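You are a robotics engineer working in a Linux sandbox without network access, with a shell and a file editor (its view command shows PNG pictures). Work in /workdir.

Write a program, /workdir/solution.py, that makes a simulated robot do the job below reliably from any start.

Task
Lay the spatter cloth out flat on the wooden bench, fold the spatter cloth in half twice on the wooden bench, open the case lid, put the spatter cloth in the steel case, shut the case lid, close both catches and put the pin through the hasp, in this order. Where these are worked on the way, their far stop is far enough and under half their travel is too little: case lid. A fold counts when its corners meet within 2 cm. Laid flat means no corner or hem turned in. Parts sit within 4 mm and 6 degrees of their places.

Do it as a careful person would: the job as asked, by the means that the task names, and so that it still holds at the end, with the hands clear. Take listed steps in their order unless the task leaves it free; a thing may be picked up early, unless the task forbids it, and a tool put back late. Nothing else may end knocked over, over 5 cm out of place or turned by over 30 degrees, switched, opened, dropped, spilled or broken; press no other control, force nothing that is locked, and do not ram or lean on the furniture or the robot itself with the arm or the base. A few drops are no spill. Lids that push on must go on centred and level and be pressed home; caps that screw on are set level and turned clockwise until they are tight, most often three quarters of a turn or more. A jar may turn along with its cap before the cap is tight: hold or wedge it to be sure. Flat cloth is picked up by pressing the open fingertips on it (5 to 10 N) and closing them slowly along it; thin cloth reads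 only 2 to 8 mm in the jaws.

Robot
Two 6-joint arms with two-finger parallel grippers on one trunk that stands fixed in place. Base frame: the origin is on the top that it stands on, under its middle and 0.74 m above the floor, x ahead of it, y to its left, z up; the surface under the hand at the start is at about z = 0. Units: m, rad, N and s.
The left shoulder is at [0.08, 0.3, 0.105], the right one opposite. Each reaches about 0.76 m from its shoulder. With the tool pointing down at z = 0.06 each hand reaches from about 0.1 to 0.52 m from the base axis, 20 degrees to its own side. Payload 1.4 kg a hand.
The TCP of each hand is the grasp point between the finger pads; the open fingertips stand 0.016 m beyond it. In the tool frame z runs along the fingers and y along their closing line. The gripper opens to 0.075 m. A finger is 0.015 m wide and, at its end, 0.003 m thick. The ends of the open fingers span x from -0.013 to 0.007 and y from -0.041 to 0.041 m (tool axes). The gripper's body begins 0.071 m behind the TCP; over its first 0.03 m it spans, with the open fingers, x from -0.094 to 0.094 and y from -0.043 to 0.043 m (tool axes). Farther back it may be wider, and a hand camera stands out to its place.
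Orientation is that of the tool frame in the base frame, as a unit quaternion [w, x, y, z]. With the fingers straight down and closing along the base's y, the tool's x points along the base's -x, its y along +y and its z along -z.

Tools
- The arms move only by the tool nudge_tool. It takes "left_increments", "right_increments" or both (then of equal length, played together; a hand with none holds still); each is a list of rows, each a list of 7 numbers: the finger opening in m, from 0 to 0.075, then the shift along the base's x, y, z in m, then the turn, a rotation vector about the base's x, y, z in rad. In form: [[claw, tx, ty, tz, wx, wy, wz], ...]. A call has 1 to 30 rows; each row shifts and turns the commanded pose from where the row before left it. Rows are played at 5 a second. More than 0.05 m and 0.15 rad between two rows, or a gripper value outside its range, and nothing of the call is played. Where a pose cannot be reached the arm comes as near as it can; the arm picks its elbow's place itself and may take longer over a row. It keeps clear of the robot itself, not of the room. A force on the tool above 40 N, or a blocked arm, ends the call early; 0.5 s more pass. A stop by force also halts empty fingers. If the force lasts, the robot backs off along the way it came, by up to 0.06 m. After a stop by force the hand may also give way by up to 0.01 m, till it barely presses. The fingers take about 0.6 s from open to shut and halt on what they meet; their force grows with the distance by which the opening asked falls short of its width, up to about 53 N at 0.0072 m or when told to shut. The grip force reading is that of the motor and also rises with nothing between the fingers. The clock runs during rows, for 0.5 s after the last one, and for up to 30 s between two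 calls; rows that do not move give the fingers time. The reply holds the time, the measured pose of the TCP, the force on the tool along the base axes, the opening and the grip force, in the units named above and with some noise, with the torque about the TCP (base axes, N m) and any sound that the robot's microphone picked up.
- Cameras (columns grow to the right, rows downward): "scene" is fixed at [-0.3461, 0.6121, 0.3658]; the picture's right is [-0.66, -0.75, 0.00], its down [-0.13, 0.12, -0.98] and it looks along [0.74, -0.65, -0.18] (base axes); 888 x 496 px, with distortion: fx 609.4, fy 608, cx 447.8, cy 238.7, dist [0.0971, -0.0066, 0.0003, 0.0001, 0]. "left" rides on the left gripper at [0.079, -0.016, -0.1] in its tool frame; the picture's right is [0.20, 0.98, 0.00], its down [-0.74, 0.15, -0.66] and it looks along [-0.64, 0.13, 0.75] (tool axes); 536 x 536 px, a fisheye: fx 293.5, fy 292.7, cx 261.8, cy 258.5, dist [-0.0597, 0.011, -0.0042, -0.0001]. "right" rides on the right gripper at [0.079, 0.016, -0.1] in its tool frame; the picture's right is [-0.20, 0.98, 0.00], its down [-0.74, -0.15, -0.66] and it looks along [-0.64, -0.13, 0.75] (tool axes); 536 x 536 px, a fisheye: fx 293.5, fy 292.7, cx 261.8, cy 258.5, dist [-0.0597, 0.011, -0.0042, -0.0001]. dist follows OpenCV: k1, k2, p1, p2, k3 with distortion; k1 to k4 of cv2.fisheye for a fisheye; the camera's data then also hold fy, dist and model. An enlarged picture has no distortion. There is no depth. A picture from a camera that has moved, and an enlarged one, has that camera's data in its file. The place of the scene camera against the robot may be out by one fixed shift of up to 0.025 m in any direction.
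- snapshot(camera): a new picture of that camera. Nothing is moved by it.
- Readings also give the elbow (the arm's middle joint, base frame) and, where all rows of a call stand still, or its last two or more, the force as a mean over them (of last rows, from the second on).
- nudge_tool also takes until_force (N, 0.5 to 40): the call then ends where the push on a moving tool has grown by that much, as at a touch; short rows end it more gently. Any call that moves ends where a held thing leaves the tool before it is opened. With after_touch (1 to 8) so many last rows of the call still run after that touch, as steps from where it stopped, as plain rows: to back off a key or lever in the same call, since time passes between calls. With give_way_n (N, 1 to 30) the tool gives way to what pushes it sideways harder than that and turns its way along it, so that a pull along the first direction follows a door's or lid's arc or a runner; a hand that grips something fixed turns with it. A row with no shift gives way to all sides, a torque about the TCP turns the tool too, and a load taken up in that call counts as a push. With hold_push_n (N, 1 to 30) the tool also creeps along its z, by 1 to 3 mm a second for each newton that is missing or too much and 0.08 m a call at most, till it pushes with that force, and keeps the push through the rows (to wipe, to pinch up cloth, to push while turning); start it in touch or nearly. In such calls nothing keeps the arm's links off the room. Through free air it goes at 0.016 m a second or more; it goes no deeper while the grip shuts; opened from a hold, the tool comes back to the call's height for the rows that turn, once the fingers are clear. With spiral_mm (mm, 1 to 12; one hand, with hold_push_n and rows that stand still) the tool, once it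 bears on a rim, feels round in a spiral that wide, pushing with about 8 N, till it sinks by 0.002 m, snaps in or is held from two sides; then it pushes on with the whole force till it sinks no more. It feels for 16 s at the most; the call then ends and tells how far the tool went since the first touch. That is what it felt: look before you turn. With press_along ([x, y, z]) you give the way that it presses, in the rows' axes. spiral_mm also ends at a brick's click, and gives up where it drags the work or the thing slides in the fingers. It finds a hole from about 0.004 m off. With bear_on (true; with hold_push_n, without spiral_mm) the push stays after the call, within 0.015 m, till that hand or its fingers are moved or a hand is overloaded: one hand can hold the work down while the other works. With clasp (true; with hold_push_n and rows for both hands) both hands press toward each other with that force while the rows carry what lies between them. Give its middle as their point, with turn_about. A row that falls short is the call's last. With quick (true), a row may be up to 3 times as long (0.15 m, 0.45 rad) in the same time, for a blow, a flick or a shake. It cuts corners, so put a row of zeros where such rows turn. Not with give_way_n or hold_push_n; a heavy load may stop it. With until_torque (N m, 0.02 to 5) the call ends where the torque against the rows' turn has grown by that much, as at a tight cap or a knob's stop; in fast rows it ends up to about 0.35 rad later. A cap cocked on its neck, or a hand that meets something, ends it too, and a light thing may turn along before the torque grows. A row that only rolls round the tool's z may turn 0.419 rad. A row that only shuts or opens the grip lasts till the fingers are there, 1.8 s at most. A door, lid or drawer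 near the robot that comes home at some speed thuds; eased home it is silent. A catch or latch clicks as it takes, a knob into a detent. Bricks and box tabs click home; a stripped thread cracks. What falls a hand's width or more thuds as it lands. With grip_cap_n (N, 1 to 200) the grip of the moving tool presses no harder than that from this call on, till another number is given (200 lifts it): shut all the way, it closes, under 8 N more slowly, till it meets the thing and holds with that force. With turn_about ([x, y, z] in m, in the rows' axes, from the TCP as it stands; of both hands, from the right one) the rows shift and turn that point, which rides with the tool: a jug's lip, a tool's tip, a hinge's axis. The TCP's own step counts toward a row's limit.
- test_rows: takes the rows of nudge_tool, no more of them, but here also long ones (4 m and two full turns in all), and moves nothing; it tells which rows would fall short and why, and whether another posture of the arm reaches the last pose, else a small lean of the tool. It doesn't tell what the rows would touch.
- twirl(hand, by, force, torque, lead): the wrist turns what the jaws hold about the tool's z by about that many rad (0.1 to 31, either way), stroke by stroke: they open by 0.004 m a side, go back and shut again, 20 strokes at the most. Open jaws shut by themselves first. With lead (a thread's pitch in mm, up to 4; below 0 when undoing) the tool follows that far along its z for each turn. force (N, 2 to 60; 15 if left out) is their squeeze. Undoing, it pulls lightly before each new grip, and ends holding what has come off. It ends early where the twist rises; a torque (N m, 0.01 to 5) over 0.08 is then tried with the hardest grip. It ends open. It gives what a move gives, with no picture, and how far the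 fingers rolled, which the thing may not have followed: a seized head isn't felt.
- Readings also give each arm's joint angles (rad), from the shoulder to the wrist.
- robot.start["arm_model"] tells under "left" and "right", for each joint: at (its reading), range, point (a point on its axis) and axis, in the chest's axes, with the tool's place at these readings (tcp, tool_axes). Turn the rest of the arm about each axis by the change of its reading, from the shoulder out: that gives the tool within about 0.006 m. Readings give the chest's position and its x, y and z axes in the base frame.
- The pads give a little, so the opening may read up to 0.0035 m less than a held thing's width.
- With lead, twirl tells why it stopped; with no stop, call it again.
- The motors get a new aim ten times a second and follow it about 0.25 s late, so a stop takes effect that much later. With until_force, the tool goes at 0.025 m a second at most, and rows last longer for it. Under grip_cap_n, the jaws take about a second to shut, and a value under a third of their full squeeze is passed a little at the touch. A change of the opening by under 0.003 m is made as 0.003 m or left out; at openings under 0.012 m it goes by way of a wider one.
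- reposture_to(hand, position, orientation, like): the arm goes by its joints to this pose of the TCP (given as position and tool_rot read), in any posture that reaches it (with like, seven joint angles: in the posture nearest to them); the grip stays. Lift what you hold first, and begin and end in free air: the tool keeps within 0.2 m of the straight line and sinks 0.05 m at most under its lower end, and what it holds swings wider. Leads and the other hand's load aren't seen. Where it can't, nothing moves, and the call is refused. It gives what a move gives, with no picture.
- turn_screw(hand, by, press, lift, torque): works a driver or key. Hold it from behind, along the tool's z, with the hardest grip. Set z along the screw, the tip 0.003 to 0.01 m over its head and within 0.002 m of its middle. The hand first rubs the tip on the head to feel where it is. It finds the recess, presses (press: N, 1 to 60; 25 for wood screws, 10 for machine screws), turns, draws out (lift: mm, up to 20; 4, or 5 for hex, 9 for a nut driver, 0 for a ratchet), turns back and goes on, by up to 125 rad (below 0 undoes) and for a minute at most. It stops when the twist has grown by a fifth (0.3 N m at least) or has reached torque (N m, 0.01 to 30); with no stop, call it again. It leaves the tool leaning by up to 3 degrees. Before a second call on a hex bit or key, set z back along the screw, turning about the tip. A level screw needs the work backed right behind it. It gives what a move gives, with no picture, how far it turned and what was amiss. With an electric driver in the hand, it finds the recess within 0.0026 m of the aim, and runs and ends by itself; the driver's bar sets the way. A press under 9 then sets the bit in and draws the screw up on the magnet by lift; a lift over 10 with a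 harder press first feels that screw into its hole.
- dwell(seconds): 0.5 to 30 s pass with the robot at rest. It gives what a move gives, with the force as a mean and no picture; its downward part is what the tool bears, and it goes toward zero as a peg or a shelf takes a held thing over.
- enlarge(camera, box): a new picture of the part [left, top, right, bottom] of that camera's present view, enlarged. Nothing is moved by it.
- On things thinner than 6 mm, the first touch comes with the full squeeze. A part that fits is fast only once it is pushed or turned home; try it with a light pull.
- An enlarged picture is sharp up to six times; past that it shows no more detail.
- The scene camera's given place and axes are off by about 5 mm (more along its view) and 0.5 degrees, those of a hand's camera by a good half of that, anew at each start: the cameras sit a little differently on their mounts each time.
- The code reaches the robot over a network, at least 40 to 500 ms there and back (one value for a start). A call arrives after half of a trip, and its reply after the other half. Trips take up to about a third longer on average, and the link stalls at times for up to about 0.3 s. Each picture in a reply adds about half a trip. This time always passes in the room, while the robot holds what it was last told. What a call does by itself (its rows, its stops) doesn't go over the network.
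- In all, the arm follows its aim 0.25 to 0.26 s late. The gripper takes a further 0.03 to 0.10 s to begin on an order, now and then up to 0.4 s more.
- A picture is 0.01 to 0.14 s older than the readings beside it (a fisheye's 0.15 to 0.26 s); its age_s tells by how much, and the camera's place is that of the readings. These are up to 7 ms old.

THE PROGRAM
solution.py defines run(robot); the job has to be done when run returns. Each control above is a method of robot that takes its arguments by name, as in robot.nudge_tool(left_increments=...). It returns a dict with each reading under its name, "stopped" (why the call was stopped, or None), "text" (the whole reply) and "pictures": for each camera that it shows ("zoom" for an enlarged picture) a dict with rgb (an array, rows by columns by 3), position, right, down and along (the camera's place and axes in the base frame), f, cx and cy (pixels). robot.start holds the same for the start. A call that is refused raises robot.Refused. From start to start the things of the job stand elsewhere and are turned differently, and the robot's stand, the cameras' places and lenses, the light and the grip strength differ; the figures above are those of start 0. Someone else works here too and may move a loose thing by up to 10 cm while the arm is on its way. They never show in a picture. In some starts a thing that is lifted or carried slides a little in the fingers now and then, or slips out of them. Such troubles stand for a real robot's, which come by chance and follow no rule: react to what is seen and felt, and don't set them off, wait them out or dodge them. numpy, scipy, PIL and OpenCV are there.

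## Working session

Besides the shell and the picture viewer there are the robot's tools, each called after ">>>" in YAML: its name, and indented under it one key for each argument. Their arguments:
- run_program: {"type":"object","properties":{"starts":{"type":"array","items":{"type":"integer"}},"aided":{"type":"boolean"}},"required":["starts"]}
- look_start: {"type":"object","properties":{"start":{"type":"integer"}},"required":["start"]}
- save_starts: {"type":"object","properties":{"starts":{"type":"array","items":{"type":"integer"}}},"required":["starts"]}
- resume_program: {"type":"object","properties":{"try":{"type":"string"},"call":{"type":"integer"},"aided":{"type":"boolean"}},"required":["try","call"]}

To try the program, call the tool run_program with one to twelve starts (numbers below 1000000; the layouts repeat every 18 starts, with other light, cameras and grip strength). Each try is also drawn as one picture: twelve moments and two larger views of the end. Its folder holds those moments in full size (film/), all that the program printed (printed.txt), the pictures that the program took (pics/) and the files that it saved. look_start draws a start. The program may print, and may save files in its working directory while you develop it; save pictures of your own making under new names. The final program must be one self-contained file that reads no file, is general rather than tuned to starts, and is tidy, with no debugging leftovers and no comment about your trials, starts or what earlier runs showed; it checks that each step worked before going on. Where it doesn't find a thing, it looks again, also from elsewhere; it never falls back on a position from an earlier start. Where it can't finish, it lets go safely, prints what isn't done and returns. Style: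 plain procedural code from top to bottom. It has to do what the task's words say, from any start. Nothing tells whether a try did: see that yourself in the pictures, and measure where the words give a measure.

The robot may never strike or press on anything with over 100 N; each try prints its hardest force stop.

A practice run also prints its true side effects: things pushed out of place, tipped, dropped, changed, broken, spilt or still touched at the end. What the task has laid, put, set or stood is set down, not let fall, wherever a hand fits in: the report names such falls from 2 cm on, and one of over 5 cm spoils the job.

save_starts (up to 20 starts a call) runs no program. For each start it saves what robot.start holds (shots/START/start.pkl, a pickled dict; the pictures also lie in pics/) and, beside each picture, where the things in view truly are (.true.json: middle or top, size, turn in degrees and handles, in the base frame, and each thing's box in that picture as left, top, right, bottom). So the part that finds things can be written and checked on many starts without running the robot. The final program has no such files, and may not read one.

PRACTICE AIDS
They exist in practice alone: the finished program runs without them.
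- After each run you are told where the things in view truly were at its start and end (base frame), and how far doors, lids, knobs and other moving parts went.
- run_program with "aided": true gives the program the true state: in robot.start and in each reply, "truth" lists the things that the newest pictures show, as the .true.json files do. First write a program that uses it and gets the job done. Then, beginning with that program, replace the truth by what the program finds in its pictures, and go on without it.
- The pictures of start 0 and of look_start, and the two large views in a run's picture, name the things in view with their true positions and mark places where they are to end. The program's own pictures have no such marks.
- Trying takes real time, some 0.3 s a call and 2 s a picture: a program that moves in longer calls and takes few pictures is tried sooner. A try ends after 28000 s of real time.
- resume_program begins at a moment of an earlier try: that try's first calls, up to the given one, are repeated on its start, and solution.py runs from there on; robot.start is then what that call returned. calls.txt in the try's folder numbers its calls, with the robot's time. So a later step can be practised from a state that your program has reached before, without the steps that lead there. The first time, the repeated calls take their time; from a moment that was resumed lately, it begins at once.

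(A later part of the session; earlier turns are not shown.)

```bash
cd /workdir; cat src/z_main.py; cat src/i_pin.py
```

```text
# ---------------------------------------------------------------- the job

def get_ready():
    find_case()
    S.near = {hand: near_edge(hand) for hand in SIDE}
    clear_lane()


def run(robot):
    begin(robot)
    steps = [(get_ready, "find the things"), (fold_twice, "lay the cloth flat and fold it twice"),
             (open_lid, "open the lid"), (stow, "put the cloth in the case"), (shut_lid, "shut the lid"),
             (close_catches, "close the catches"), (pin_the_hasp, "put the pin through the hasp")]
    try:
        while steps:
            steps[0][0]()
            steps.pop(0)
        for hand in SIDE:
            park(hand)
        print("Done.")
    except Exception as why:
        print(f"Stopped: {why}. Not done: {', '.join(name for _, name in steps) or 'nothing'}.")
        put_down()


# ---------------------------------------------------------------- the pin

HASP = (0, -0.1265, 0.054)  # the top of its hole
PIN_RADIUS, PIN_REACH = 0.0075, 0.041  # of the head; from the head's middle to the point
PIN_SLANT = 0.55
PIN_HOVER = 0.102  # the fingertips' height when the pin's point hangs just clear of the hasp


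def yellowness(view):
    red, yellow = tints(view)
    return np.where(red < 0.35, yellow, 0)


def pins_in(view):
    """The pins that a view shows lying on the bench: the middle of the head, the way to the point, and a score."""
    found, (red, yellow) = [], tints(view)
    for part in blobs(yellowness(view) > 0.55, 12)[:8]:
        rim = on_plane(view, outline(part), PIN_RADIUS)
        head = on_plane(view, np.argwhere(part).mean(0)[::-1], PIN_RADIUS)
        if not 0.007 < size(rim - head).max() < 0.019:
            continue
        ways = level(np.radians(np.arange(0, 360, 1.0)))
        shank = head + ways[:, None] * np.arange(0.015, 0.038, 0.001)[:, None]
        aside = np.cross(UP, ways)[:, None]
        steel = [np.mean([sample(view, -yellow - red, shank + d * aside).mean(1) for d in ds], 0)
                 for ds in ((-0.0015, 0, 0.0015), (-0.0065,), (0.0065,))]
        score = steel[0] - np.maximum(steel[1], steel[2]).clip(0)
        best = np.argmax(score)
        near = (ways @ ways[best] > 0.96) * np.maximum(score - score[best] / 2, 0)
        note("pin?", in_bench(head), score[best], np.degrees(heading(ways[best])), size(rim - head).max())  # dev
        if score[best] > 0.12:
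            found.append(SimpleNamespace(head=head, way=unit(near @ ways), score=score[best]))
    return sorted(found, key=lambda pin: -pin.score)


def close_up(hand, point, span):
    """An enlarged picture of so wide a part of the room about a point."""
    view = dict(S.robot.start["pictures"][hand])
    view["eye"], view["axes"] = true_camera(hand, joints(hand), S.errors[hand])
    half = max(span / 2 / size(point - view["eye"]) * view["f"], 45)
    middle = np.clip(project(view, point), half, np.array(view["rgb"].shape[1::-1]) - 1 - half)
    return look(hand, [*(middle - half), *(middle + half)])


def find_pin():
    """Look for the pin where it was last, then all over the free bench."""
    places = [(0.15, 0.13, "left"), (0.17, -0.05, "left"), (0.3, -0.15, "right"), (0.3, -0.35, "right"), (0.3, 0.25, "left")]
    if S.pin is not None:
        places.insert(0, (*S.pin[:2], "left" if in_bench(S.pin)[1] > -0.16 else "right"))
    for x, y, hand in 2 * places:
        with another_try():
            park(OTHER[hand])
            for pin in pins_in(look_over(hand, square([x, y, 0], 0.2), distance=0.3)):
                if in_bench(pin.head)[1] < FIXTURE_Y:
                    pin = pin_seen(hand, pin) or pin
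                    S.pin = pin.head
                    return pin
    raise Failed("the pin was not found")


def pin_seen(hand, pin):
    """The pin as an enlarged picture shows it, or None if it is no longer about there."""
    pins = [p for p in pins_in(close_up(hand, pin.head + 0.015 * pin.way, 0.14)) if size(p.head - pin.head) < 0.02]
    t = D.truth["locking pin"]; note("pin", *((pins[0].head + 0.016 * pins[0].way - in_truth(t["centre"]), np.degrees(heading(pins[0].way)), t["yaw"]) if pins else ()))  # dev
    return pins[0] if pins else None


def grip_cost(hand, tips, R):
    """The cost of standing at these places with these tool axes, and of coming down on them."""
    cost = 0
    for rise in (0, 0.05):
        q = joints_at(hand, tips + rise * UP, R)
        cost = cost + strain(hand, q, 0.03, 0.01, other=False) + 0.02 * np.nan_to_num((q[..., 4:] ** 2).sum(-1))
    return cost


def head_grip(head, way):
    """The right hand's place and axes for a slanting grip in which the pin can be stood upright."""
    return head * [1, 1, 0] + 0.005 * way + 0.005 * UP, hand_axes(heading(-way), -PIN_SLANT)


def shank_grip(head, way, along=0.027, skew=0.0, lean=0.0):
    """A hand's place and axes for a grip across the pin, so far `along` it from its head."""
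    R = hand_axes(heading(way) + skew, lean)
    return (head + along * way + 0.005 * R[..., 0]) * [1, 1, 0] + 0.01 * abs(lean) * UP, R


def take_pin(hand, pin, grip):
    """Close a hand on the pin, at the place that `grip` gives for it, and lift it. True if it is then held."""
    tip, R = grip(pin.head, pin.way)
    park(OTHER[hand])
    travel(hand, joints_at(hand, tip + 0.05 * UP, R), grip=0.03, floor=0.03)
    seen = pin_seen(hand, pin)
    if seen is None or seen.way @ pin.way < 0.9:
        return False
    tip, R = grip(seen.head, seen.way)
    go(hand, tip + 0.02 * UP, R, step=0.02)
    settle({hand: tip + 0.018 * UP}, 0.001)
    shift([hand], -0.016 * UP, 0.008)
    settle({hand: tip + 0.001 * UP}, 0.0015)
    fingers([hand], [0.024, 0.018, 0.012, 0.006, 0, 0, 0])
    S.held[hand] = tip_pose(hand)[1]
    look(hand)  # dev
    shift([hand], 0.05 * UP, 0.015)
    return holds_pin(hand)


def holds_pin(hand):
    return S.grip[hand] == 0 and 0.002 < width(hand) < 0.02


def set_down(hand, tip, R):
    """Lay the held pin on the bench."""
    travel(hand, joints_at(hand, tip + 0.05 * UP, R), floor=0.025)
    go(hand, tip + 0.014 * UP, R, step=0.015)
    settle({hand: tip + 0.012 * UP}, 0.002)
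    shift([hand], -0.01 * UP, 0.006)
    settle({hand: tip + 0.001 * UP}, 0.002)
    fingers([hand], [0.012, 0.018, 0.024, 0.03])
    shift([hand], 0.07 * UP, 0.02)


def move_pin(pin, heads, ways, costs):
    """Take the pin from above and lay it as it costs least, of these places and ways."""
    grips = list(itertools.product((0.027, 0.036, 0), (0, np.pi, -0.5, 0.5, np.pi - 0.5, np.pi + 0.5), np.arange(-0.6, 0.61, 0.2)))
    options = []
    for hand in SIDE:
        firsts = [grip_cost(hand, *shank_grip(pin.head, pin.way, *g)) + 0.8 + 30 * abs(g[0] - 0.027) + 3 * np.sin(g[1]) ** 2 + g[2] ** 2 for g in grips]
        for k in np.argsort(firsts)[:6]:
            along, skew, lean = grips[k]
            tips, R = shank_grip(heads, ways, along, np.pi * round(skew / np.pi), lean)
            totals = firsts[k] + grip_cost(hand, tips, R) + costs
            best = np.argmin(totals)
            options.append((totals[best], hand, grips[k], tips[best], R[best], heads[best]))
    cost, hand, grip, tip, R, head = min(options, key=lambda option: option[0])
    note("move_pin", hand, cost, grip, in_bench(pin.head), in_bench(head))  # dev
    if take_pin(hand, pin, lambda *seen: shank_grip(*seen, *grip)):
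        set_down(hand, tip, R)
        S.pin = head


def pin_places(xs, ys):
    """Places in the bench's frame, each with the pin turned all round."""
    x, y, yaw = (a.ravel() for a in np.meshgrid(xs, ys, np.radians(np.arange(0, 360, 15))))
    return at_bench(x, y, PIN_RADIUS), level(yaw)


def clear_lane():
    """If the pin lies where the cloth is to be spread, lay it beside the case."""
    for _ in range(4):
        pin = find_pin()
        if in_bench([pin.head, pin.head + PIN_REACH * pin.way])[:, 1].min() > LANE + CLOTH / 2 + 0.018:
            return
        heads, ways = pin_places([max(-0.19, out_from_robot(0.14))], [-0.08, -0.04, 0])
        with another_try():
            move_pin(pin, heads, ways, np.maximum(ways @ away(), 0))


def bring_pin(pin):
    """Lay the pin where the right hand can take it by its head, or at least by its shank."""
    heads, ways = pin_places(out_from_robot(np.array([0.17, 0.22, 0.27, 0.32])), [-0.3, -0.26, -0.22, -0.17])
    by_head = sum(grip_cost("right", *head_grip(heads, ways @ turn(2, off))) for off in (-0.25, 0, 0.25))
    by_shank = 3 + grip_cost("right", *shank_grip(heads, ways))
    move_pin(pin, heads, ways, np.minimum(by_head, by_shank))


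def hole_in(view, aside):
    """Where a view shows the hasp's hole, dark within its ring; None if it does not."""
    steps, ahead = np.arange(-0.03, 0.03, 0.0002), np.cross(UP, aside)
    points = at_case(*HASP) + steps[:, None, None] * ahead + steps[70:-70, None] * aside
    shade = np.log(sample(view, view["rgb"].min(-1), points) + 20)
    x, y = np.mgrid[-36:37, -36:37] * 0.0002
    ring = abs(np.hypot(x, y) - 0.0058) < 0.001
    parts = [np.hypot(x, y) < 0.0038] + [ring & (side > 0.004) for side in (x, -x, y, -y)]
    hole, *round_it = (cv2.filter2D(shade, -1, part.astype(np.float32) / part.sum()) for part in parts)
    score = (np.min(round_it, 0) + np.mean(round_it, 0)) / 2 - hole
    note("hole", score.max(), np.unravel_index(np.argmax(score), score.shape))  # dev
    return points[np.unravel_index(np.argmax(score), score.shape)] if score.max() > 0.15 else None


def shank_in(view, aside, tip, within):
    """Where along `aside` the line of the hanging pin's shank meets the hasp's top, and its slope.

    The line passes `within` so much of the fingertips at `tip`."""
    heights, steps, fits = np.arange(0.016, 0.036, 0.0004), np.arange(-0.019, 0.019, 0.0001), []
    colours, hole = np.log(view["rgb"].astype(np.float32) + 20), at_case(*HASP)
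    across, up, _ = np.linalg.solve(np.c_[aside, UP, view["eye"] - tip], view["eye"] - hole)
    for slope in np.arange(-0.35, 0.351, 0.01):
        band = sample(view, colours, hole + heights[:, None, None] * (UP + slope * aside) + steps[:, None] * aside)
        edges = np.sqrt(size(band[:, 6:] - band[:, :-6])).mean(0)
        pairs = np.minimum(edges[60:], edges[:-60]) + 0.3 * (edges[60:] + edges[:-60])
        pairs *= abs(steps[33:-33] + slope * up - across) < within
        fits.append((pairs.max() - 0.1 * slope ** 2, steps[33 + np.argmax(pairs)], slope))
    note("shank", *max(fits), "off tip", max(fits)[1] + max(fits)[2] * up - across)  # dev
    return max(fits)[1:]


def watch_hasp():
    """Bring the left camera to where it sees the hasp across the right camera's line of sight."""
    hole = at_case(*HASP)
    q = viewpoints("left", hole, 0.18, 0.36, 16000, (0.7, 1.3))
    clear, ways = shows("left", q, hole + np.array([[0, 0, 0], [0, 0, 0.015]]))
    sight = to_frame(S.case, hole - np.linspace(0, 1, 30)[:, None] * ways[:, :1])
    handle = box_distance(sight, [-0.052, -0.072, 0], [0.052, -0.058, 0.088]).min(1)
    other = unit((hole - true_camera("right", joints("right"), S.errors["right"])[0]) * [1, 1, 0])
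    across = abs(np.cross(unit(ways[:, 0] * [1, 1, 0]), other)[:, 2])
    worth = clear.all(1) * np.clip(handle / 0.02, 0, 1) * across / (0.3 + size(ways[:, 0]))
    note("watch", worth.max(), across[np.argmax(worth)], ways[np.argmax(worth), 0])  # dev
    travel("left", q[np.argmax(worth)])


def aim_pin():
    """Set the hanging pin upright over the hole, as both cameras show them. Returns the hole as the left one sees it."""
    for _ in range(6):
        sights = []
        for hand, within in (("right", 0.002), ("left", 0.014)):
            view = close_up(hand, at_case(*HASP) + 0.016 * UP, 0.075)
            aside = unit(np.cross(at_case(*HASP) - view["eye"], UP))
            hole, (offset, slope) = hole_in(view, aside), shank_in(view, aside, tip_pose("right")[0], within)
            if hole is None or not holds_pin("right"):
                return None
            sights.append([*aside, (hole - at_case(*HASP)) @ aside - offset, slope])
        miss, lean = np.linalg.lstsq(np.array(sights)[:, :3], np.array(sights)[:, 3:], rcond=None)[0].T
        note("aim", miss, lean, "truth", in_truth(D.truth["locking pin"]["centre"]) - in_truth(np.array(D.truth["steel case"]["centre"]) * [1, 1, 0] + turn(2, np.radians(D.truth["steel case"]["yaw"])) @ HASP), D.truth["locking pin"].get("tilt"))  # dev
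        if size(miss) < 0.001 and size(lean) < 0.07:
            return hole
        tip, R = tip_pose("right")
        if size(tip[:2] + miss[:2] - hole[:2]) > 0.035:
            break
        if size(lean) > 0.05:
            miss -= 0.05 * lean
            go("right", tip + miss, spin(np.cross(lean, UP)) @ R, step=0.005)
        settle({"right": (tip + miss) * [1, 1, 0] + PIN_HOVER * UP}, 0.0005)
    return None


def lower_pin():
    """Lower the aimed pin. True if it went through the hasp; if it met something, it is raised again."""
    above = tip_pose("right")[0] * [1, 1, 0] + PIN_HOVER * UP
    for depth in (0.004, 0.009, 0.015, 0.025, 0.036):
        aim = above - depth * UP
        settle({"right": aim}, 0.0008 + 0.04 * depth)
        if tip_pose("right")[0][2] > aim[2] + 0.004:
            note("blocked at", depth, tip_pose("right")[0] - aim)  # dev
            shift(["right"], 0.015 * UP + depth * UP, 0.01)
            settle({"right": above})
            return False
    return True


def stand_pin():
    """Carry the pin, held by its head, to hang upright over the hasp."""
    way = unit(S.held["right"].T @ np.cross(S.held["right"][:, 1], UP))
    way *= np.sign(way[0])
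    R = turn(2, np.radians(np.arange(0, 360, 10))) @ spin(unit(np.cross(way, -UP)) * np.arccos(-way[2]))
    tips = at_case(*HASP[:2]) + 0.003 * R[:, :, 2] * [1, 1, 0] + (PIN_HOVER - 0.036) * UP
    q = joints_at("right", tips, R)
    centres, radii = body("right", q, 0.03)
    close = radii + 0.008 - box_distance(to_frame(S.case, centres), [-0.112, -0.14, 0], [0.112, 0.12, 0.065])
    cost = sum(strain("right", joints_at("right", tips + z * UP, R), 0.03, 0.01, case=False, other=False) for z in (0, 0.07))
    cost += np.nan_to_num(2000 * (np.maximum(close[:, 6:], 0) ** 2).sum(1) + 0.05 * (q[:, 4:] ** 2).sum(1), nan=1e6)
    tip, R = tips[np.argmin(cost)] + 0.036 * UP, R[np.argmin(cost)]
    note("insert", cost.min(), R[:, 2], R[:, 0])  # dev
    travel("right", joints_at("right", tip + 0.035 * UP, R), floor=0.025)
    go("right", tip + 0.006 * UP, R, step=0.012)
    settle({"right": tip})


def sits_on(hole):
    """True if the left camera shows the pin's head right on this hole."""
    head = hole + 0.009 * UP
    view = close_up("left", head, 0.09)
    note("sits", [size(np.cross(rays(view, np.argwhere(part).mean(0)[::-1]), head - view["eye"])) for part in blobs(yellowness(view) > 0.55, 200)[:3]], in_truth(D.truth["locking pin"]["centre"]) - at_case(*HASP), D.truth["locking pin"].get("tilt"))  # dev
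    return any(size(np.cross(rays(view, np.argwhere(part).mean(0)[::-1]), head - view["eye"])) < 0.006
               for part in blobs(yellowness(view) > 0.55, 200)[:3])


def insert_pin(pin):
    """Take the pin by its head and put it through the hasp. True if it is seen to sit there."""
    locate_case("right")
    if not take_pin("right", pin, head_grip):
        return False
    stand_pin()
    for _ in range(5):
        if not holds_pin("right"):
            return False
        if size(tip_pose("right")[0][:2] - at_case(*HASP)[:2]) > 0.02:
            break
        watch_hasp()
        hole = aim_pin()
        if hole is not None and lower_pin():
            fingers(["right"], [0.018, 0.03, 0.03])
            shift(["right"], 0.02 * UP - 0.06 * tip_pose("right")[1][:, 2], 0.02)
            return sits_on(hole)
    park("left")
    shift(["right"], 0.03 * UP)
    set_down("right", *head_grip(pin.head, pin.way))
    return False


def pin_the_hasp():
    for _ in range(12):
        pin = find_pin()
        with another_try():
            if grip_cost("right", *head_grip(pin.head, pin.way)) > 1:
                bring_pin(pin)
            elif insert_pin(pin):
                return
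    raise Failed("the pin is not through the hasp")
```

```bash
cd /workdir; cat src/f_flat.py
```

```text
# ---------------------------------------------------------------- sliding the cloth on the bench

LANE = -0.33  # the middle line of the free bench, in the bench's frame


def out_from_robot(x):
    """The case frame's x for a place so far ahead of the robot."""
    return x - S.bench[0]


def away():
    return level(S.bench[2])


def plan_stroke(hand, run_up, start, end, shun=(0, 0, 0), other=False):
    """How the shut fingertips best slide from start to end, the hand leaning away from the direction `shun`.

    They come down so far ahead of the start as `run_up` says, and go back to it just above the bench."""
    share, landing = np.array([0, 0, 0, 0.33, 0.67, 1, 1]), start + run_up * unit(end - start)
    points = np.r_[[landing + HOVER * UP, landing], start + share[2:-1, None] * (end - start), [end + HOVER * UP]]
    best = np.zeros(5)
    for spread in (1, 0.4, 0.15):
        tries = best + np.linspace(0, spread, 150)[:, None] ** 0.5 * S.random.normal(size=(150, 5)) * [0.5, 0.3, 0.35, 0.2, 1.2]
        lean, swing = (tries[:, [k]] + tries[:, [k + 1]] * (share - 0.5) for k in (0, 2))
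        R = hand_axes(heading(points - arm_base(hand)), lean) @ turn(0, swing) @ turn(2, tries[:, 4:])
        q = joints_at(hand, points, R)
        cost = 2 + 2 * R[..., 2, 2] - 0.7 * R[..., 2] @ shun + 0.25 * (R[..., 0] @ unit(end - start)) ** 2
        cost = cost.mean(1) + strain(hand, q, 0, other=other).max(1) + 0.01 * tries[:, 4] ** 2
        best, path = tries[np.argmin(cost)], q[np.argmin(cost)]
    return SimpleNamespace(hand=hand, cost=cost.min(), whole=path, path=path[2:-1], landing=landing, start=start, end=end)


def set_on(stroke, push):
    """Press the shut fingertips on the start of a stroke."""
    hand, bench = stroke.hand, 0
    travel(hand, stroke.whole[0], grip=0)
    if size(stroke.landing - stroke.start) > 0:
        bear_down({hand: stroke.landing}, 3)
        bench = min(tip_pose(hand)[0][2], 0.007)
        ease([hand], bench + 0.012, 0.002)
    bear_down({hand: stroke.start + bench * UP}, push)


def slide(strokes, push):
    """Run the strokes, and go on by what the soft arms have stayed behind."""
    pressing = dict(hold_push_n=push, press_along=[0, 0, -1])
    if not follow({s.hand: through(s.path, 6) for s in strokes}, 0.012, **pressing):
        lags = {s.hand: (s.end - tip_pose(s.hand)[0]) * [1, 1, 0] for s in strokes}
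        play({hand: [[0, *unit(lag) * np.clip(size(lag) - 0.01, 0, 0.04) / 4, 0, 0, 0]] * 4 for hand, lag in lags.items()}, **pressing)


def lift_off(hands):
    shift(hands, 0.09 * UP, 0.04)


def drag(moves, run_up=0.0):
    """Press the cloth and slide it, with both hands at once if they can. moves: for each hand, start and end."""
    strokes, other = {}, False
    for hand in ("left", "right", "left") if len(moves) > 1 else moves:
        strokes[hand] = plan_stroke(hand, run_up, *moves[hand], other=other)
        other = strokes[hand].whole
    turns = [list(strokes.values())]
    if max(stroke.cost for stroke in turns[0]) > 3:
        turns = [[min((plan_stroke(hand, run_up, *move) for hand in SIDE), key=lambda stroke: stroke.cost)] for move in moves.values()]
    for strokes in turns:
        note("drag", *(x for s in strokes for x in (s.hand, s.cost, in_bench(s.start), in_bench(s.end))))  # dev
        if max(stroke.cost for stroke in strokes) <= 3:
            if len(strokes) == 1:
                park(OTHER[strokes[0].hand])
            for stroke in strokes[::-1]:
                set_on(stroke, 6)
            slide(strokes, 6)
            lift_off([stroke.hand for stroke in strokes])


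def turn_cloth(middle, to, angle, push=5):
    """Press the open fingertips on the middle of the cloth, and turn it as they slide it to another place."""
    share = np.linspace(0, 1, 25)
    points = middle + share[:, None] * (to - middle)
    R = hand_axes(heading(middle - arm_base("right")) + np.linspace(-0.8, 0.8, 9)[:, None] + (share - 0.5) * angle)
    paths = joints_at("right", points, R)
    costs = strain("right", paths, OPEN).max(1) + 0.01 * abs(paths[..., 5]).max(1)
    note("turn", angle, costs.min())  # dev
    if not costs.min() < 3:
        return drag({"right": (middle, to)})
    hover("right", middle + 0.02 * UP, R[np.argmin(costs), 0], OPEN)
    bear_down({"right": middle + 0.003 * UP}, push)
    follow({"right": paths[np.argmin(costs)]}, 0.012, hold_push_n=push, press_along=[0, 0, -1])
    lift_off(["right"])


def near_edge(hand):
    """The bench frame's x from which on a hand can pinch a corner at its side of the lane."""
    for x in out_from_robot(np.arange(0.15, 0.26, 0.01)):
        point = grip_place(hand, at_bench(x, LANE + SIDE[hand] * CLOTH / 2), S.bench[2])
        if stance(hand, point, S.bench[2], BITE + GAP, other=False)[1] < 0.15:
            break
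    return x


def push_back(corners):
    """Slide corners that lie too near the robot away from it. True if there were any."""
    short = {hand: S.near[hand] - in_bench(corner)[0] for hand, corner in corners.items()}
    if max(short.values()) < 0.01:
        return False
    starts = {hand: corner * [1, 1, 0] + 0.062 * away() + 0.03 * SIDE[hand] * np.cross(away(), UP)
              for hand, corner in corners.items() if short[hand] > -0.01}
    drag({hand: (start, start + (max(short.values()) + 0.012) * away()) for hand, start in starts.items()})
    return True


# ---------------------------------------------------------------- taking a hem and laying it down

INSET = 0.028  # from a corner to the grip, along the hem; nearer to it the pinch leaves the corner curled
BITE, GAP = 0.038, 0.012  # from the hem to the finger on the cloth, and to the finger on the bench
TUCK = 0.031  # how far the hem springs out from the fingertips when they open
HANG = 0.273  # how far the cloth hangs below them


def grip_place(hand, corner, way):
    """Where a hand pinches a corner, closing along the heading `way` into the cloth."""
    return corner * [1, 1, 0] + (BITE - GAP) / 2 * level(way) + INSET * level(way - SIDE[hand] * np.pi / 2)


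def is_bare(view, point):
    spots = square(point, 0.01)[None]
    return sample(view, wooden(view) * unhidden(view), spots).mean() > 0.7


def take_corners(ends, tilt):
    """Pinch two corners, each across its own hem as far as the arms allow. True if both are held."""
    square_on = heading(into_cloth({hand: end["point"] for hand, end in ends.items()}))
    for share in (1, 0.6, 0.3, 0):
        ways = {hand: square_on + share * wrap(heading(end["inward"]) + SIDE[hand] * np.pi / 4 - square_on)
                for hand, end in ends.items()}
        points = {hand: grip_place(hand, end["point"], ways[hand]) for hand, end in ends.items()}
        axes, cost = stances(points, ways, BITE + GAP, dict.fromkeys(SIDE, tilt))
        if cost < 2:
            break
    note("take", cost, share, wrap(ways["left"] - square_on), wrap(ways["right"] - square_on))  # dev
    if cost > 4:
        return False
    for hand in ("right", "left"):
        hover(hand, points[hand], axes[hand], BITE + GAP)
    for hand, end in ends.items():
        view = look(hand)
        seen = corner_near(view, end["point"], end["inward"])
        if seen is not None:
            points[hand] = grip_place(hand, seen[0], ways[hand])
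        elif is_bare(view, end["point"] + 0.03 * end["inward"]):
            return False
    if not pinch(points):
        let_go(SIDE)
        return False
    for hand in SIDE:
        turn_held([hand], S.bench[2] - ways[hand])
    return True


def hang(x):
    """Lift the held hem over the lane and draw it taut. Returns the places at x on the bench for the hands."""
    span = min(size(between_hands()) - 0.01, CLOTH - 2 * INSET - 0.017)
    places = abreast(max(x, out_from_robot(0.31)), LANE, HANG + 0.03, span)
    carry({hand: [(tip_pose(hand)[0] + place) / 2 + 0.04 * UP, place] for hand, place in places.items()}, step=0.025)
    if all(map(holds, SIDE)):
        span = stretch(CLOTH - 2 * INSET) - 0.004
    scene()  # dev
    return abreast(x, LANE, 0, span)


def draw(places, way, path, within=0.002, **options):
    """Take the hands through steps (ahead, height) from their places on the bench, and settle them at the last."""
    routes = {hand: [place + ahead * way + z * UP for ahead, z in path] for hand, place in places.items()}
    carry(routes, **options)
    settle({hand: route[-1] for hand, route in routes.items()}, within)


def lay_sheet():
    """Hang the cloth by its held hem and lay it down toward the robot."""
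    reach = out_from_robot(0.45 + 0.2 * max(S.bench[1] - 0.095, 0))
    places = hang(min(LEAFLET_X - 0.015, S.near["right"] + CLOTH, reach))
    draw(places, -away(), [(-0.02, HANG + 0.01)], 0.006)
    draw(places, -away(), [(-0.01, HANG - 0.016), (0.03, HANG - 0.04), (0.13, HANG - 0.11), (0.21, 0.072), (HANG, RELEASE)])
    let_go(SIDE)


def lay_lower_half():
    """Hang the cloth by its held hem and lay its lower half down away from the robot. Returns the start's places."""
    places = hang(min(out_from_robot(0.27), LEAFLET_X - 0.19))
    draw(places, away(), [(-0.018, HANG + 0.014)], 0.004, step=0.012)
    path = [(0.016, HANG - 0.014), (0.055, 0.235), (0.125, 0.18), (0.205, 0.092), (0.16, 0.082)]
    draw(places, away(), path, 0.006)
    return places


def swap_hems():
    """Lay the held cloth down so that its other hem lies nearest."""
    draw(lay_lower_half(), away(), [(0.125, 0.058), (0.112, RELEASE)], 0.006)
    let_go(SIDE)


# ---------------------------------------------------------------- laying the cloth flat

PATIENCE = 1500  # by this time on the clock the cloth is given up


def near_ends(corners, mask):
    """The cloth's near left and near right corner; where none is seen, the rim's outermost point there."""
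    rim, options = rim_of(mask), {}
    for hand, side in SIDE.items():
        inward = level(S.bench[2] - side * np.pi / 4)
        outermost = dict(point=rim[np.argmin(rim @ inward)], inward=inward, doubt=4.5, rough=1, seen=False)
        options[hand] = [dict(end, cost=end["doubt"] + (end["point"] - outermost["point"]) @ inward / 0.03 - 2 * end["inward"] @ inward)
                         for end in [outermost] + [dict(corner, seen=True) for corner in corners] if end["inward"] @ inward > 0.35]
    pairs = [(left, right) for left in options["left"] for right in options["right"]]
    return dict(zip(SIDE, min(pairs, key=lambda pair: pair[0]["cost"] + pair[1]["cost"] + 9 * (
        pair[0]["inward"] @ pair[1]["inward"] < -0.7) + 20 * (size(pair[0]["point"] - pair[1]["point"]) < 0.09))))


def hems_between(corners, mask):
    """How doubtful it is that a whole hem lies straight between two corners, and these; the surest first."""
    hems, rim = [], rim_of(mask)
    for pair in itertools.permutations(corners, 2):
        ends = {hand: corner["point"] for hand, corner in zip(SIDE, pair)}
        way = into_cloth(ends)
        askew = [wrap(heading(corner["inward"]) - heading(way) + side * np.pi / 4) for corner, side in zip(pair, (1, -1))]
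        short, bulge = CLOTH - size(ends["right"] - ends["left"]), -((rim - ends["left"]) @ way).min()
        hems.append((pair[0]["doubt"] + pair[1]["doubt"] + abs(np.array(askew)).sum() / 0.3 + max(short / 0.03, -short / 0.008)
                     + bulge / 0.015, ends))
    return sorted(hems, key=lambda hem: hem[0])


def best_hem(corners, mask, just_laid, hangs):
    """By how much the cloth must turn for the hem that is best to take to face the robot; None if none is seen.

    The more `hangs` have been in vain since the last turn, the sooner it is a side hem."""
    options = []
    for doubt, ends in hems_between(corners, mask):
        angle = wrap(S.bench[2] - heading(into_cloth(ends)))
        note("hem", doubt, angle, *map(truth_of, ends.values())) if doubt < 18 else 0  # dev
        if doubt < 14:
            options.append((doubt + min(2.5, 6.5 - 2 * hangs) * abs(np.sin(angle)) + (0.5 if just_laid else -1.5) * np.cos(angle), angle))
    return min(options)[1] if options else None


def pull_out(ends):
    """Draw the two near corners toward the robot and apart."""
    moves = {}
    for hand, end in ends.items():
        start = end["point"] * [1, 1, 0] + (0.014 if end["seen"] and end["rough"] > 0.05 else 0.021) * end["inward"]
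        x = in_bench(start)[0]
        x = min(x, np.clip(x - 0.035, S.near[hand] + 0.015, S.near["right"] + 0.035))
        moves[hand] = start, at_bench(x, LANE + SIDE[hand] * 0.131), end["inward"]
    drag(moves, 0.03)


def is_flat(mask):
    """True if an outline is that of the whole cloth, out to each corner."""
    corners = outer_corners(mask)
    sides, diagonals = size(corners - np.roll(corners, 1, 0)), size(corners[:2] - corners[2:])
    note("flat?", spread_of(mask), sides, diagonals)  # dev
    return spread_of(mask) > 0.955 and sides.min() > 0.925 * CLOTH and diagonals.min() > 0.945 * np.sqrt(2) * CLOTH


def lane_middle():
    return at_bench(out_from_robot(0.315), LANE)


def turn_heap(views, mask):
    """Turn the heap so that a corner of it points to the near left or the near right. Returns a new survey."""
    corners = sure_corners(views)
    aim = S.bench[2] + np.pi / 4 - (heading(corners[0]["inward"]) if corners else 0)
    to_turn = 1.7 + wrap(aim - 1.7, np.pi / 2)
    for _ in range(3):
        if to_turn < 0.55:
            break
        turn_cloth(middle_of(mask), lane_middle(), min(1.15 * to_turn, 2.3))
        before, (views, mask) = mask, survey(lane_middle())
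        to_turn -= turn_between(before, mask)
        state("turned"); note("to_turn", to_turn)  # dev
    return views, mask


def take_near_corners(views, mask):
    """Draw out the two corners that lie nearest and pinch them. Returns if both are held, and if they lay clean."""
    pulls, missed, tilts = 0, False, [0, 0, 0.05, -0.03, 0.05]
    while tilts and not is_flat(mask):
        ends = near_ends(sure_corners(views), mask)
        span = size(ends["left"]["point"] - ends["right"]["point"])
        note("ends", span, *(x for e in ends.values() for x in (truth_of(e["point"]), e["doubt"], e["rough"])))  # dev
        clean = span > 0.27 and max(end["rough"] for end in ends.values()) < 0.07
        unsure = span < 0.25 or not all(end["seen"] for end in ends.values())
        if missed or not clean and pulls < 1 + (spread_of(mask) < 0.8) * (int(span < 0.285) + unsure):
            pull_out(ends)
            pulls, missed = pulls + 1, False
        else:
            tilt = tilts.pop(0)
            if len(tilts) < 2 or not push_back({hand: end["point"] for hand, end in ends.items()}):
                missed = not take_corners(ends, tilt)
                if not missed:
                    return True, clean
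        views, mask = survey(middle_of(mask))
        state("near")  # dev
    return False, False


def lay_flat():
    """Hang the cloth by two corners and lay it down, till it lies flat. Returns its outline."""
    lays, hangs, turns = 0, 0, 0
    for attempt in itertools.count():
        if S.reply["clock"] > PATIENCE:
            raise Failed("the cloth does not come to lie as it should")
        views, mask = survey(lane_middle())
        state("flat")  # dev
        if is_flat(mask):
            return mask
        turned_in = lays > 0 and spread_of(mask) < 0.9 and fill_of(mask) > 0.93
        angle = best_hem(sure_corners(views), mask, lays > 0, hangs) if attempt and not turned_in else None
        if angle is None and spread_of(mask) < 0.42 and not attempt % 4:
            views, mask = turn_heap(views, mask)
        elif angle is not None and 0.55 < abs(angle) < 2.5 and turns < 3:
            turn_cloth(middle_of(mask), lane_middle(), np.clip(2 * angle, -2.3, 2.3))
            lays, hangs, turns = 0, 0, turns + 1
            continue
        turns, swap = 0, lays > 0 if angle is None else abs(angle) >= 2.5
        with another_try():
            held, clean = take_near_corners(views, mask)
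            swap = lays > 1 or turned_in or swap and not clean
            note("SWAP" if swap else "LAY", held, clean)  # dev
            if held:
                swap_hems() if swap else lay_sheet()
                lays, hangs = 0 if swap else lays + 1, hangs + 1
```

```bash
cd /workdir; for s in 207 211; do echo == $s; grep -n -E "move_pin|STATE|pin " runs/050_start$s/log.txt | cut -c1-220 | head -40; done; ls runs/050_start211; cat /tmp/t4.py | head -40
```

```text
== 207
16:[11 t=14 w=22] pin [-0.0038,-0.0037,-0.0005] -20.18 -116
17:[11 t=14 w=23] move_pin right 1.108 [0.036,0.0,0.0] [-0.0728,-0.1772,0.0075] [-0.19,-0.04,0.0075]
19:[13 t=20 w=29]     move_pin/take_pin/travel r 8 tip [-0.044,-0.1903,0.0477] F [-1.1,-1.1,-0.2] M [0.01,-0.02,0.0] w 0.0304 0 
22:[14 t=20 w=31] pin [-0.0002,-0.0032,-0.0005] -16.86 -116
23:[15 t=22 w=32]     move_pin/take_pin/go r 2 tip [-0.0364,-0.1846,0.0233] F [0.2,-0.1,1.0] M [-0.03,0.05,0.01] w 0.0304 0.1 
24:[16 t=23 w=33]     clear_lane/move_pin/take_pin/settle r 1 tip [-0.0398,-0.1863,0.0165] F [1.7,0.0,0.8] M [0.01,0.01,0.0] w 0.0304 0.1 
25:[17 t=24 w=34]     clear_lane/move_pin/take_pin/settle r 1 tip [-0.0398,-0.1863,0.0165] F [0.7,0.2,1.1] M [0.01,0.0,-0.01] w 0.0304 0.1 
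26:[18 t=25 w=35]     clear_lane/move_pin/take_pin/settle r 1 tip [-0.0407,-0.1853,0.0165] F [0.3,-0.8,-0.1] M [-0.01,0.01,-0.01] w 0.0304 0 
27:[19 t=26 w=36]     clear_lane/move_pin/take_pin/settle r 1 tip [-0.0411,-0.1856,0.0166] F [-0.3,0.5,0.3] M [-0.02,-0.02,0.03] w 0.0304 0.1 
28:[20 t=28 w=38]     clear_lane/move_pin/take_pin/shift r 3 tip [-0.0399,-0.185,0.0062] F [-0.2,0.0,0.3] M [-0.03,0.02,-0.01] w 0.0304 0 
29:[21 t=28 w=39]     clear_lane/move_pin/take_pin/settle r 1 tip [-0.0396,-0.1857,0.0005] F [0.5,-0.5,0.5] M [0.0,-0.01,0.01] w 0.0304 0.1 
30:[22 t=31 w=42]     clear_lane/move_pin/take_pin/fingers r 7 tip [-0.0406,-0.1868,0.0001] F [0.0,-0.3,1.1] M [-0.01,0.02,-0.01] w 0.0045 55.9 
31:[23 t=31 w=43]   view 4 right clear_lane/move_pin/take_pin [[-0.021,-0.254,0.001],[0.056,-0.384,0.001],[-0.042,-0.264,0.022],[-0.147,-0.266,0.001]] 0.27 0.054
32:[24 t=33 w=46]     clear_lane/move_pin/take_pin/shift r 4 tip [-0.0437,-0.188,0.0386] F [-0.4,-0.4,-0.6] M [0.02,-0.02,0.0] w 0.0045 55.7 
33:[25 t=38 w=54]     move_pin/set_down/travel r 20 tip [-0.1888,-0.0048,0.0628] F [0.2,-0.4,0.1] M [0.0,0.03,-0.03] w 0.0045 56.1 
34:[26 t=39 w=57]     move_pin/set_down/go r 4 tip [-0.1893,-0.0099,0.0143] F [0.4,2.1,0.4] M [0.0,0.01,-0.01] w 0.0045 56.1 
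35:[27 t=40 w=58]     clear_lane/move_pin/set_down/settle r 1 tip [-0.1899,-0.0093,0.0111] F [-0.6,-0.1,0.7] M [-0.04,0.04,0.02] w 0.0045 55.9 
36:[28 t=42 w=60]     clear_lane/move_pin/set_down/shift r 2 tip [-0.19,-0.0102,0.0016] F [0.1,2.0,1.1] M [-0.05,0.04,0.02] w 0.0045 56.1 
37:[29 t=44 w=62]     clear_lane/move_pin/set_down/fingers r 4 tip [-0.1882,-0.0099,0.0008] F [0.5,1.0,2.4] M [-0.02,0.03,-0.01] w 0.0294 0.1 
38:[30 t=45 w=64]     clear_lane/move_pin/set_down/shift r 4 tip [-0.1906,-0.011,0.0632] F [-0.9,-4.4,-1.4] M [0.04,-0.02,0.02] w 0.0294 0 
45:[34 t=52 w=76] pin [-0.0027,-0.0023,0.0005] 90.66 0
54:[41 t=72 w=103] STATE flat 0.27 0.054 [[-0.021,-0.254,0.001],[0.056,-0.384,0.001],[-0.042,-0.264,0.022],[-0.147,-0.266,0.001]] pairs mm [151.0,107.0,127.0,156.0,31.0,235.0]
71:[55 t=104 w=181] STATE turned 0.33 0.035 [[-0.165,-0.282,0.001],[0.03,-0.21,0.001],[-0.098,-0.361,0.003],[-0.088,-0.442,0.001]] pairs mm [208.0,82.0,178.0,198.0,104.0,260.0]
122:[98 t=178 w=310] STATE near 0.48 0.036 [[-0.193,-0.178,0.001],[0.025,-0.221,0.002],[-0.189,-0.384,0.003],[-0.2,-0.464,0.001]] pairs mm [222.0,81.0,286.0,269.0,206.0,331.0]
167:[124 t=236 w=443] STATE near 0.49 0.035 [[-0.192,-0.177,0.001],[0.023,-0.223,0.002],[-0.194,-0.386,0.003],[-0.208,-0.462,0.001]] pairs mm [220.0,77.0,285.0,271.0,209.0,332.0]
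211:[161 t=300 w=564] STATE near 0.5 0.035 [[-0.213,-0.185,0.001],[0.023,-0.223,0.002],[-0.194,-0.386,0.003],[-0.208,-0.462,0.001]] pairs mm [239.0,77.0,277.0,271.0,202.0,332.0]
294:[202 t=378 w=732] STATE flat 0.69 0.034 [[-0.229,-0.175,0.001],[0.062,-0.261,0.001],[-0.071,-0.507,0.001],[-0.212,-0.386,0.001]] pairs mm [303.0,186.0,212.0,280.0,368.0,301.0]
334:[224 t=425 w=803] STATE near 0.69 0.034 [[-0.227,-0.174,0.001],[0.062,-0.261,0.001],[-0.07,-0.507,0.001],[-0.209,-0.389,0.001]] pairs mm [302.0,182.0,216.0,279.0,368.0,300.0]
== 211
19:[14 t=25 w=32] pin [-0.0015,-0.0002,-0.0005] 7.888 -85
20:[14 t=25 w=32] move_pin right 2.058 [0.036,-0.5,-0.2] [-0.0773,-0.1815,0.0075] [-0.19,-0.08,0.0075]
22:[16 t=29 w=36]     move_pin/take_pin/travel r 8 tip [-0.0468,-0.1754,0.055] F [-0.3,0.6,1.0] M [-0.03,-0.01,0.01] w 0.0301 0 
26:[17 t=29 w=38] pin [-0.0028,-0.0041,-0.0005] 12.38 -85
27:[18 t=30 w=39]     move_pin/take_pin/go r 2 tip [-0.0463,-0.1737,0.0243] F [0.9,0.7,1.8] M [0.03,0.01,-0.03] w 0.0301 0 
28:[19 t=31 w=40]     clear_lane/move_pin/take_pin/settle r 1 tip [-0.0485,-0.1765,0.0179] F [0.0,-0.4,0.6] M [-0.03,0.03,0.0] w 0.0301 0.1 
29:[20 t=32 w=41]     clear_lane/move_pin/take_pin/settle r 1 tip [-0.0479,-0.177,0.0184] F [-0.2,0.2,1.5] M [0.02,0.02,-0.01] w 0.0301 0 
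30:[21 t=33 w=42]     clear_lane/move_pin/take_pin/settle r 1 tip [-0.0485,-0.1767,0.0184] F [2.2,0.6,0.1] M [-0.07,-0.02,0.0] w 0.0301 0.1 
31:[22 t=34 w=43]     clear_lane/move_pin/take_pin/settle r 1 tip [-0.0481,-0.1779,0.0185] F [-0.8,-0.9,-0.2] M [-0.01,0.03,0.03] w 0.0301 0 
32:[23 t=36 w=44]     clear_lane/move_pin/take_pin/shift r 3 tip [-0.0471,-0.1772,0.0085] F [0.2,-0.6,-0.2] M [-0.03,0.0,-0.02] w 0.0301 0 
33:[24 t=36 w=46]     clear_lane/move_pin/take_pin/settle r 1 tip [-0.0464,-0.1769,0.0031] F [1.7,1.6,1.2] M [0.03,0.03,-0.06] w 0.0301 0.1 
34:[25 t=37 w=47]     clear_lane/move_pin/take_pin/settle r 1 tip [-0.0487,-0.178,0.0006] F [0.0,1.9,1.0] M [-0.01,0.0,0.02] w 0.0301 0 
35:[26 t=38 w=48]     clear_lane/move_pin/take_pin/settle r 1 tip [-0.0482,-0.1776,0.001] F [-0.3,-1.0,0.9] M [0.04,-0.06,-0.05] w 0.0301 0.1 
36:[27 t=39 w=48]     clear_lane/move_pin/take_pin/settle r 1 tip [-0.0488,-0.178,0.0012] F [-0.9,-0.9,0.3] M [0.01,-0.03,-0.01] w 0.0301 0.1 
37:[28 t=41 w=51]     clear_lane/move_pin/take_pin/fingers r 7 tip [-0.0484,-0.1778,0.0012] F [-0.4,0.2,-0.8] M [0.03,-0.01,-0.01] w 0.0047 49.9 
38:[29 t=41 w=53]   view 5 right clear_lane/move_pin/take_pin [[0.025,-0.3,0.001],[0.054,-0.44,0.001],[0.011,-0.315,0.022],[-0.096,-0.28,0.001]] 0.24 0.064
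39:[30 t=43 w=56]     clear_lane/move_pin/take_pin/shift r 4 tip [-0.0503,-0.1793,0.0409] F [-0.1,0.6,-1.3] M [-0.02,-0.01,-0.02] w 0.0047 50 
40:[31 t=49 w=64]     move_pin/set_down/travel r 26 tip [-0.2173,-0.0631,0.0647] F [0.6,-0.7,-0.5] M [0.0,0.03,-0.03] w 0.0047 50.1 
41:[32 t=50 w=67]     move_pin/set_down/go r 4 tip [-0.2165,-0.0637,0.0182] F [0.7,0.5,1.0] M [-0.04,0.05,0.0] w 0.0047 50 
42:[33 t=51 w=68]     clear_lane/move_pin/set_down/settle r 1 tip [-0.2173,-0.0641,0.0131] F [0.1,-0.4,0.7] M [-0.02,0.03,-0.01] w 0.0047 50.3 
43:[34 t=52 w=70]     clear_lane/move_pin/set_down/shift r 2 tip [-0.2172,-0.0646,0.0031] F [0.3,-0.8,0.8] M [-0.02,0.05,0.03] w 0.0047 50.4 
44:[35 t=54 w=72]     clear_lane/move_pin/set_down/fingers r 4 tip [-0.216,-0.0646,0.0016] F [0.3,0.4,0.8] M [-0.02,0.04,0.01] w 0.0295 0 
45:[36 t=56 w=74]     clear_lane/move_pin/set_down/shift r 4 tip [-0.2166,-0.0675,0.0604] F [0.4,2.2,0.1] M [0.0,0.04,0.01] w 0.0295 0.1 
52:[40 t=64 w=87] pin [-0.0018,-0.001,-0.0005] 149.3 61
59:[45 t=73 w=104] STATE flat 0.24 0.064 [[0.025,-0.3,0.001],[0.054,-0.44,0.001],[0.011,-0.315,0.022],[-0.096,-0.28,0.001]] pairs mm [143.0,115.0,123.0,134.0,29.0,219.0]
76:[59 t=100 w=168] STATE turned 0.3 0.045 [[-0.086,-0.241,0.001],[0.055,-0.27,0.001],[-0.106,-0.334,0.007],[-0.155,-0.391,0.001]] pairs mm [144.0,75.0,165.0,173.0,95.0,242.0]
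124:[99 t=168 w=294] STATE near 0.5 0.045 [[-0.177,-0.179,0.001],[0.051,-0.271,0.001],[-0.164,-0.359,0.003],[-0.192,-0.446,0.001]] pairs mm [246.0,91.0,267.0,232.0,180.0,299.0]
173:[141 t=234 w=426] STATE near 0.55 0.049 [[-0.204,-0.19,0.001],[0.051,-0.271,0.001],[-0.177,-0.371,0.003],[-0.204,-0.457,0.001]] pairs mm [268.0,90.0,267.0,249.0,183.0,316.0]
261:[185 t=319 w=611] STATE flat 0.97 0.016 [[-0.221,-0.17,0.001],[0.08,-0.172,0.001],[0.077,-0.472,0.001],[-0.224,-0.463,0.008]] pairs mm [301.0,301.0,293.0,300.0,424.0,421.0]
335:[223 t=387 w=737] STATE flat 0.93 0.022 [[-0.187,-0.157,0.001],[0.082,-0.177,0.001],[0.067,-0.477,0.001],[-0.22,-0.456,0.008]] pairs mm [270.0,288.0,301.0,300.0,409.0,411.0]
359:[242 t=426 w=789] STATE near 0.91 0.021 [[-0.197,-0.166,0.001],[0.082,-0.177,0.001],[0.067,-0.477,0.001],[-0.201,-0.466,0.009]] pairs mm [279.0,268.0,300.0,300.0,408.0,405.0]
calls.txt
film
film.png
log.pkl
log.txt
pics
printed.txt
solution.py
import re,sys
run=sys.argv[1]
for s in sys.argv[2:]:
    out='== '+s
    for l in open(f'/workdir/runs/{run}_start{s}/log.txt'):
        m=re.match(r'\[(\d+) t=(\d+) w=\d+\] (\S+) ?(.*)',l)
        if not m:
            if 'Failed:' in l: out+=' <'+l.split('Failed:')[1].strip()[:22]+'>'
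            continue
        t,k,r=m[2],m[3],m[4].split()
        if k=='STATE' and r[0] in('flat','unfold'): out+=f' ({t}:{r[1]})'
        elif k=='STATE' and r[0] in('stowed','packet'): out+=f' {t}:{r[0]} {max(eval(" ".join(r[r.index("mm")+1:])) or [0]):.0f}'
        elif k=='drag': out+='d'
        elif k=='turn': out+='t'
        elif k in('LAY','SWAP'): out+=f' {k}{r[0][0]}{r[1][0]}'
        elif k=='MISS1': out+=f' {r[0][0]}[{float(r[1]):.0f},{float(r[2]):.0f},{1000*float(r[3]):.1f}]'
        elif k=='MISS2': out+=f' M2[{float(r[0]):.0f},{float(r[1]):.0f}]'
        elif k=='closed': out+=f' cl{1000*float(r[0]):.1f}'
        elif k=='JUDGE': out+=f'\n    {t} {r[0]} {r[1][0]} {float(r[2]):.0f};'
        elif k in('UNFOLD','KIND'): out+=' '+k+''.join(r)
    print(out)
```

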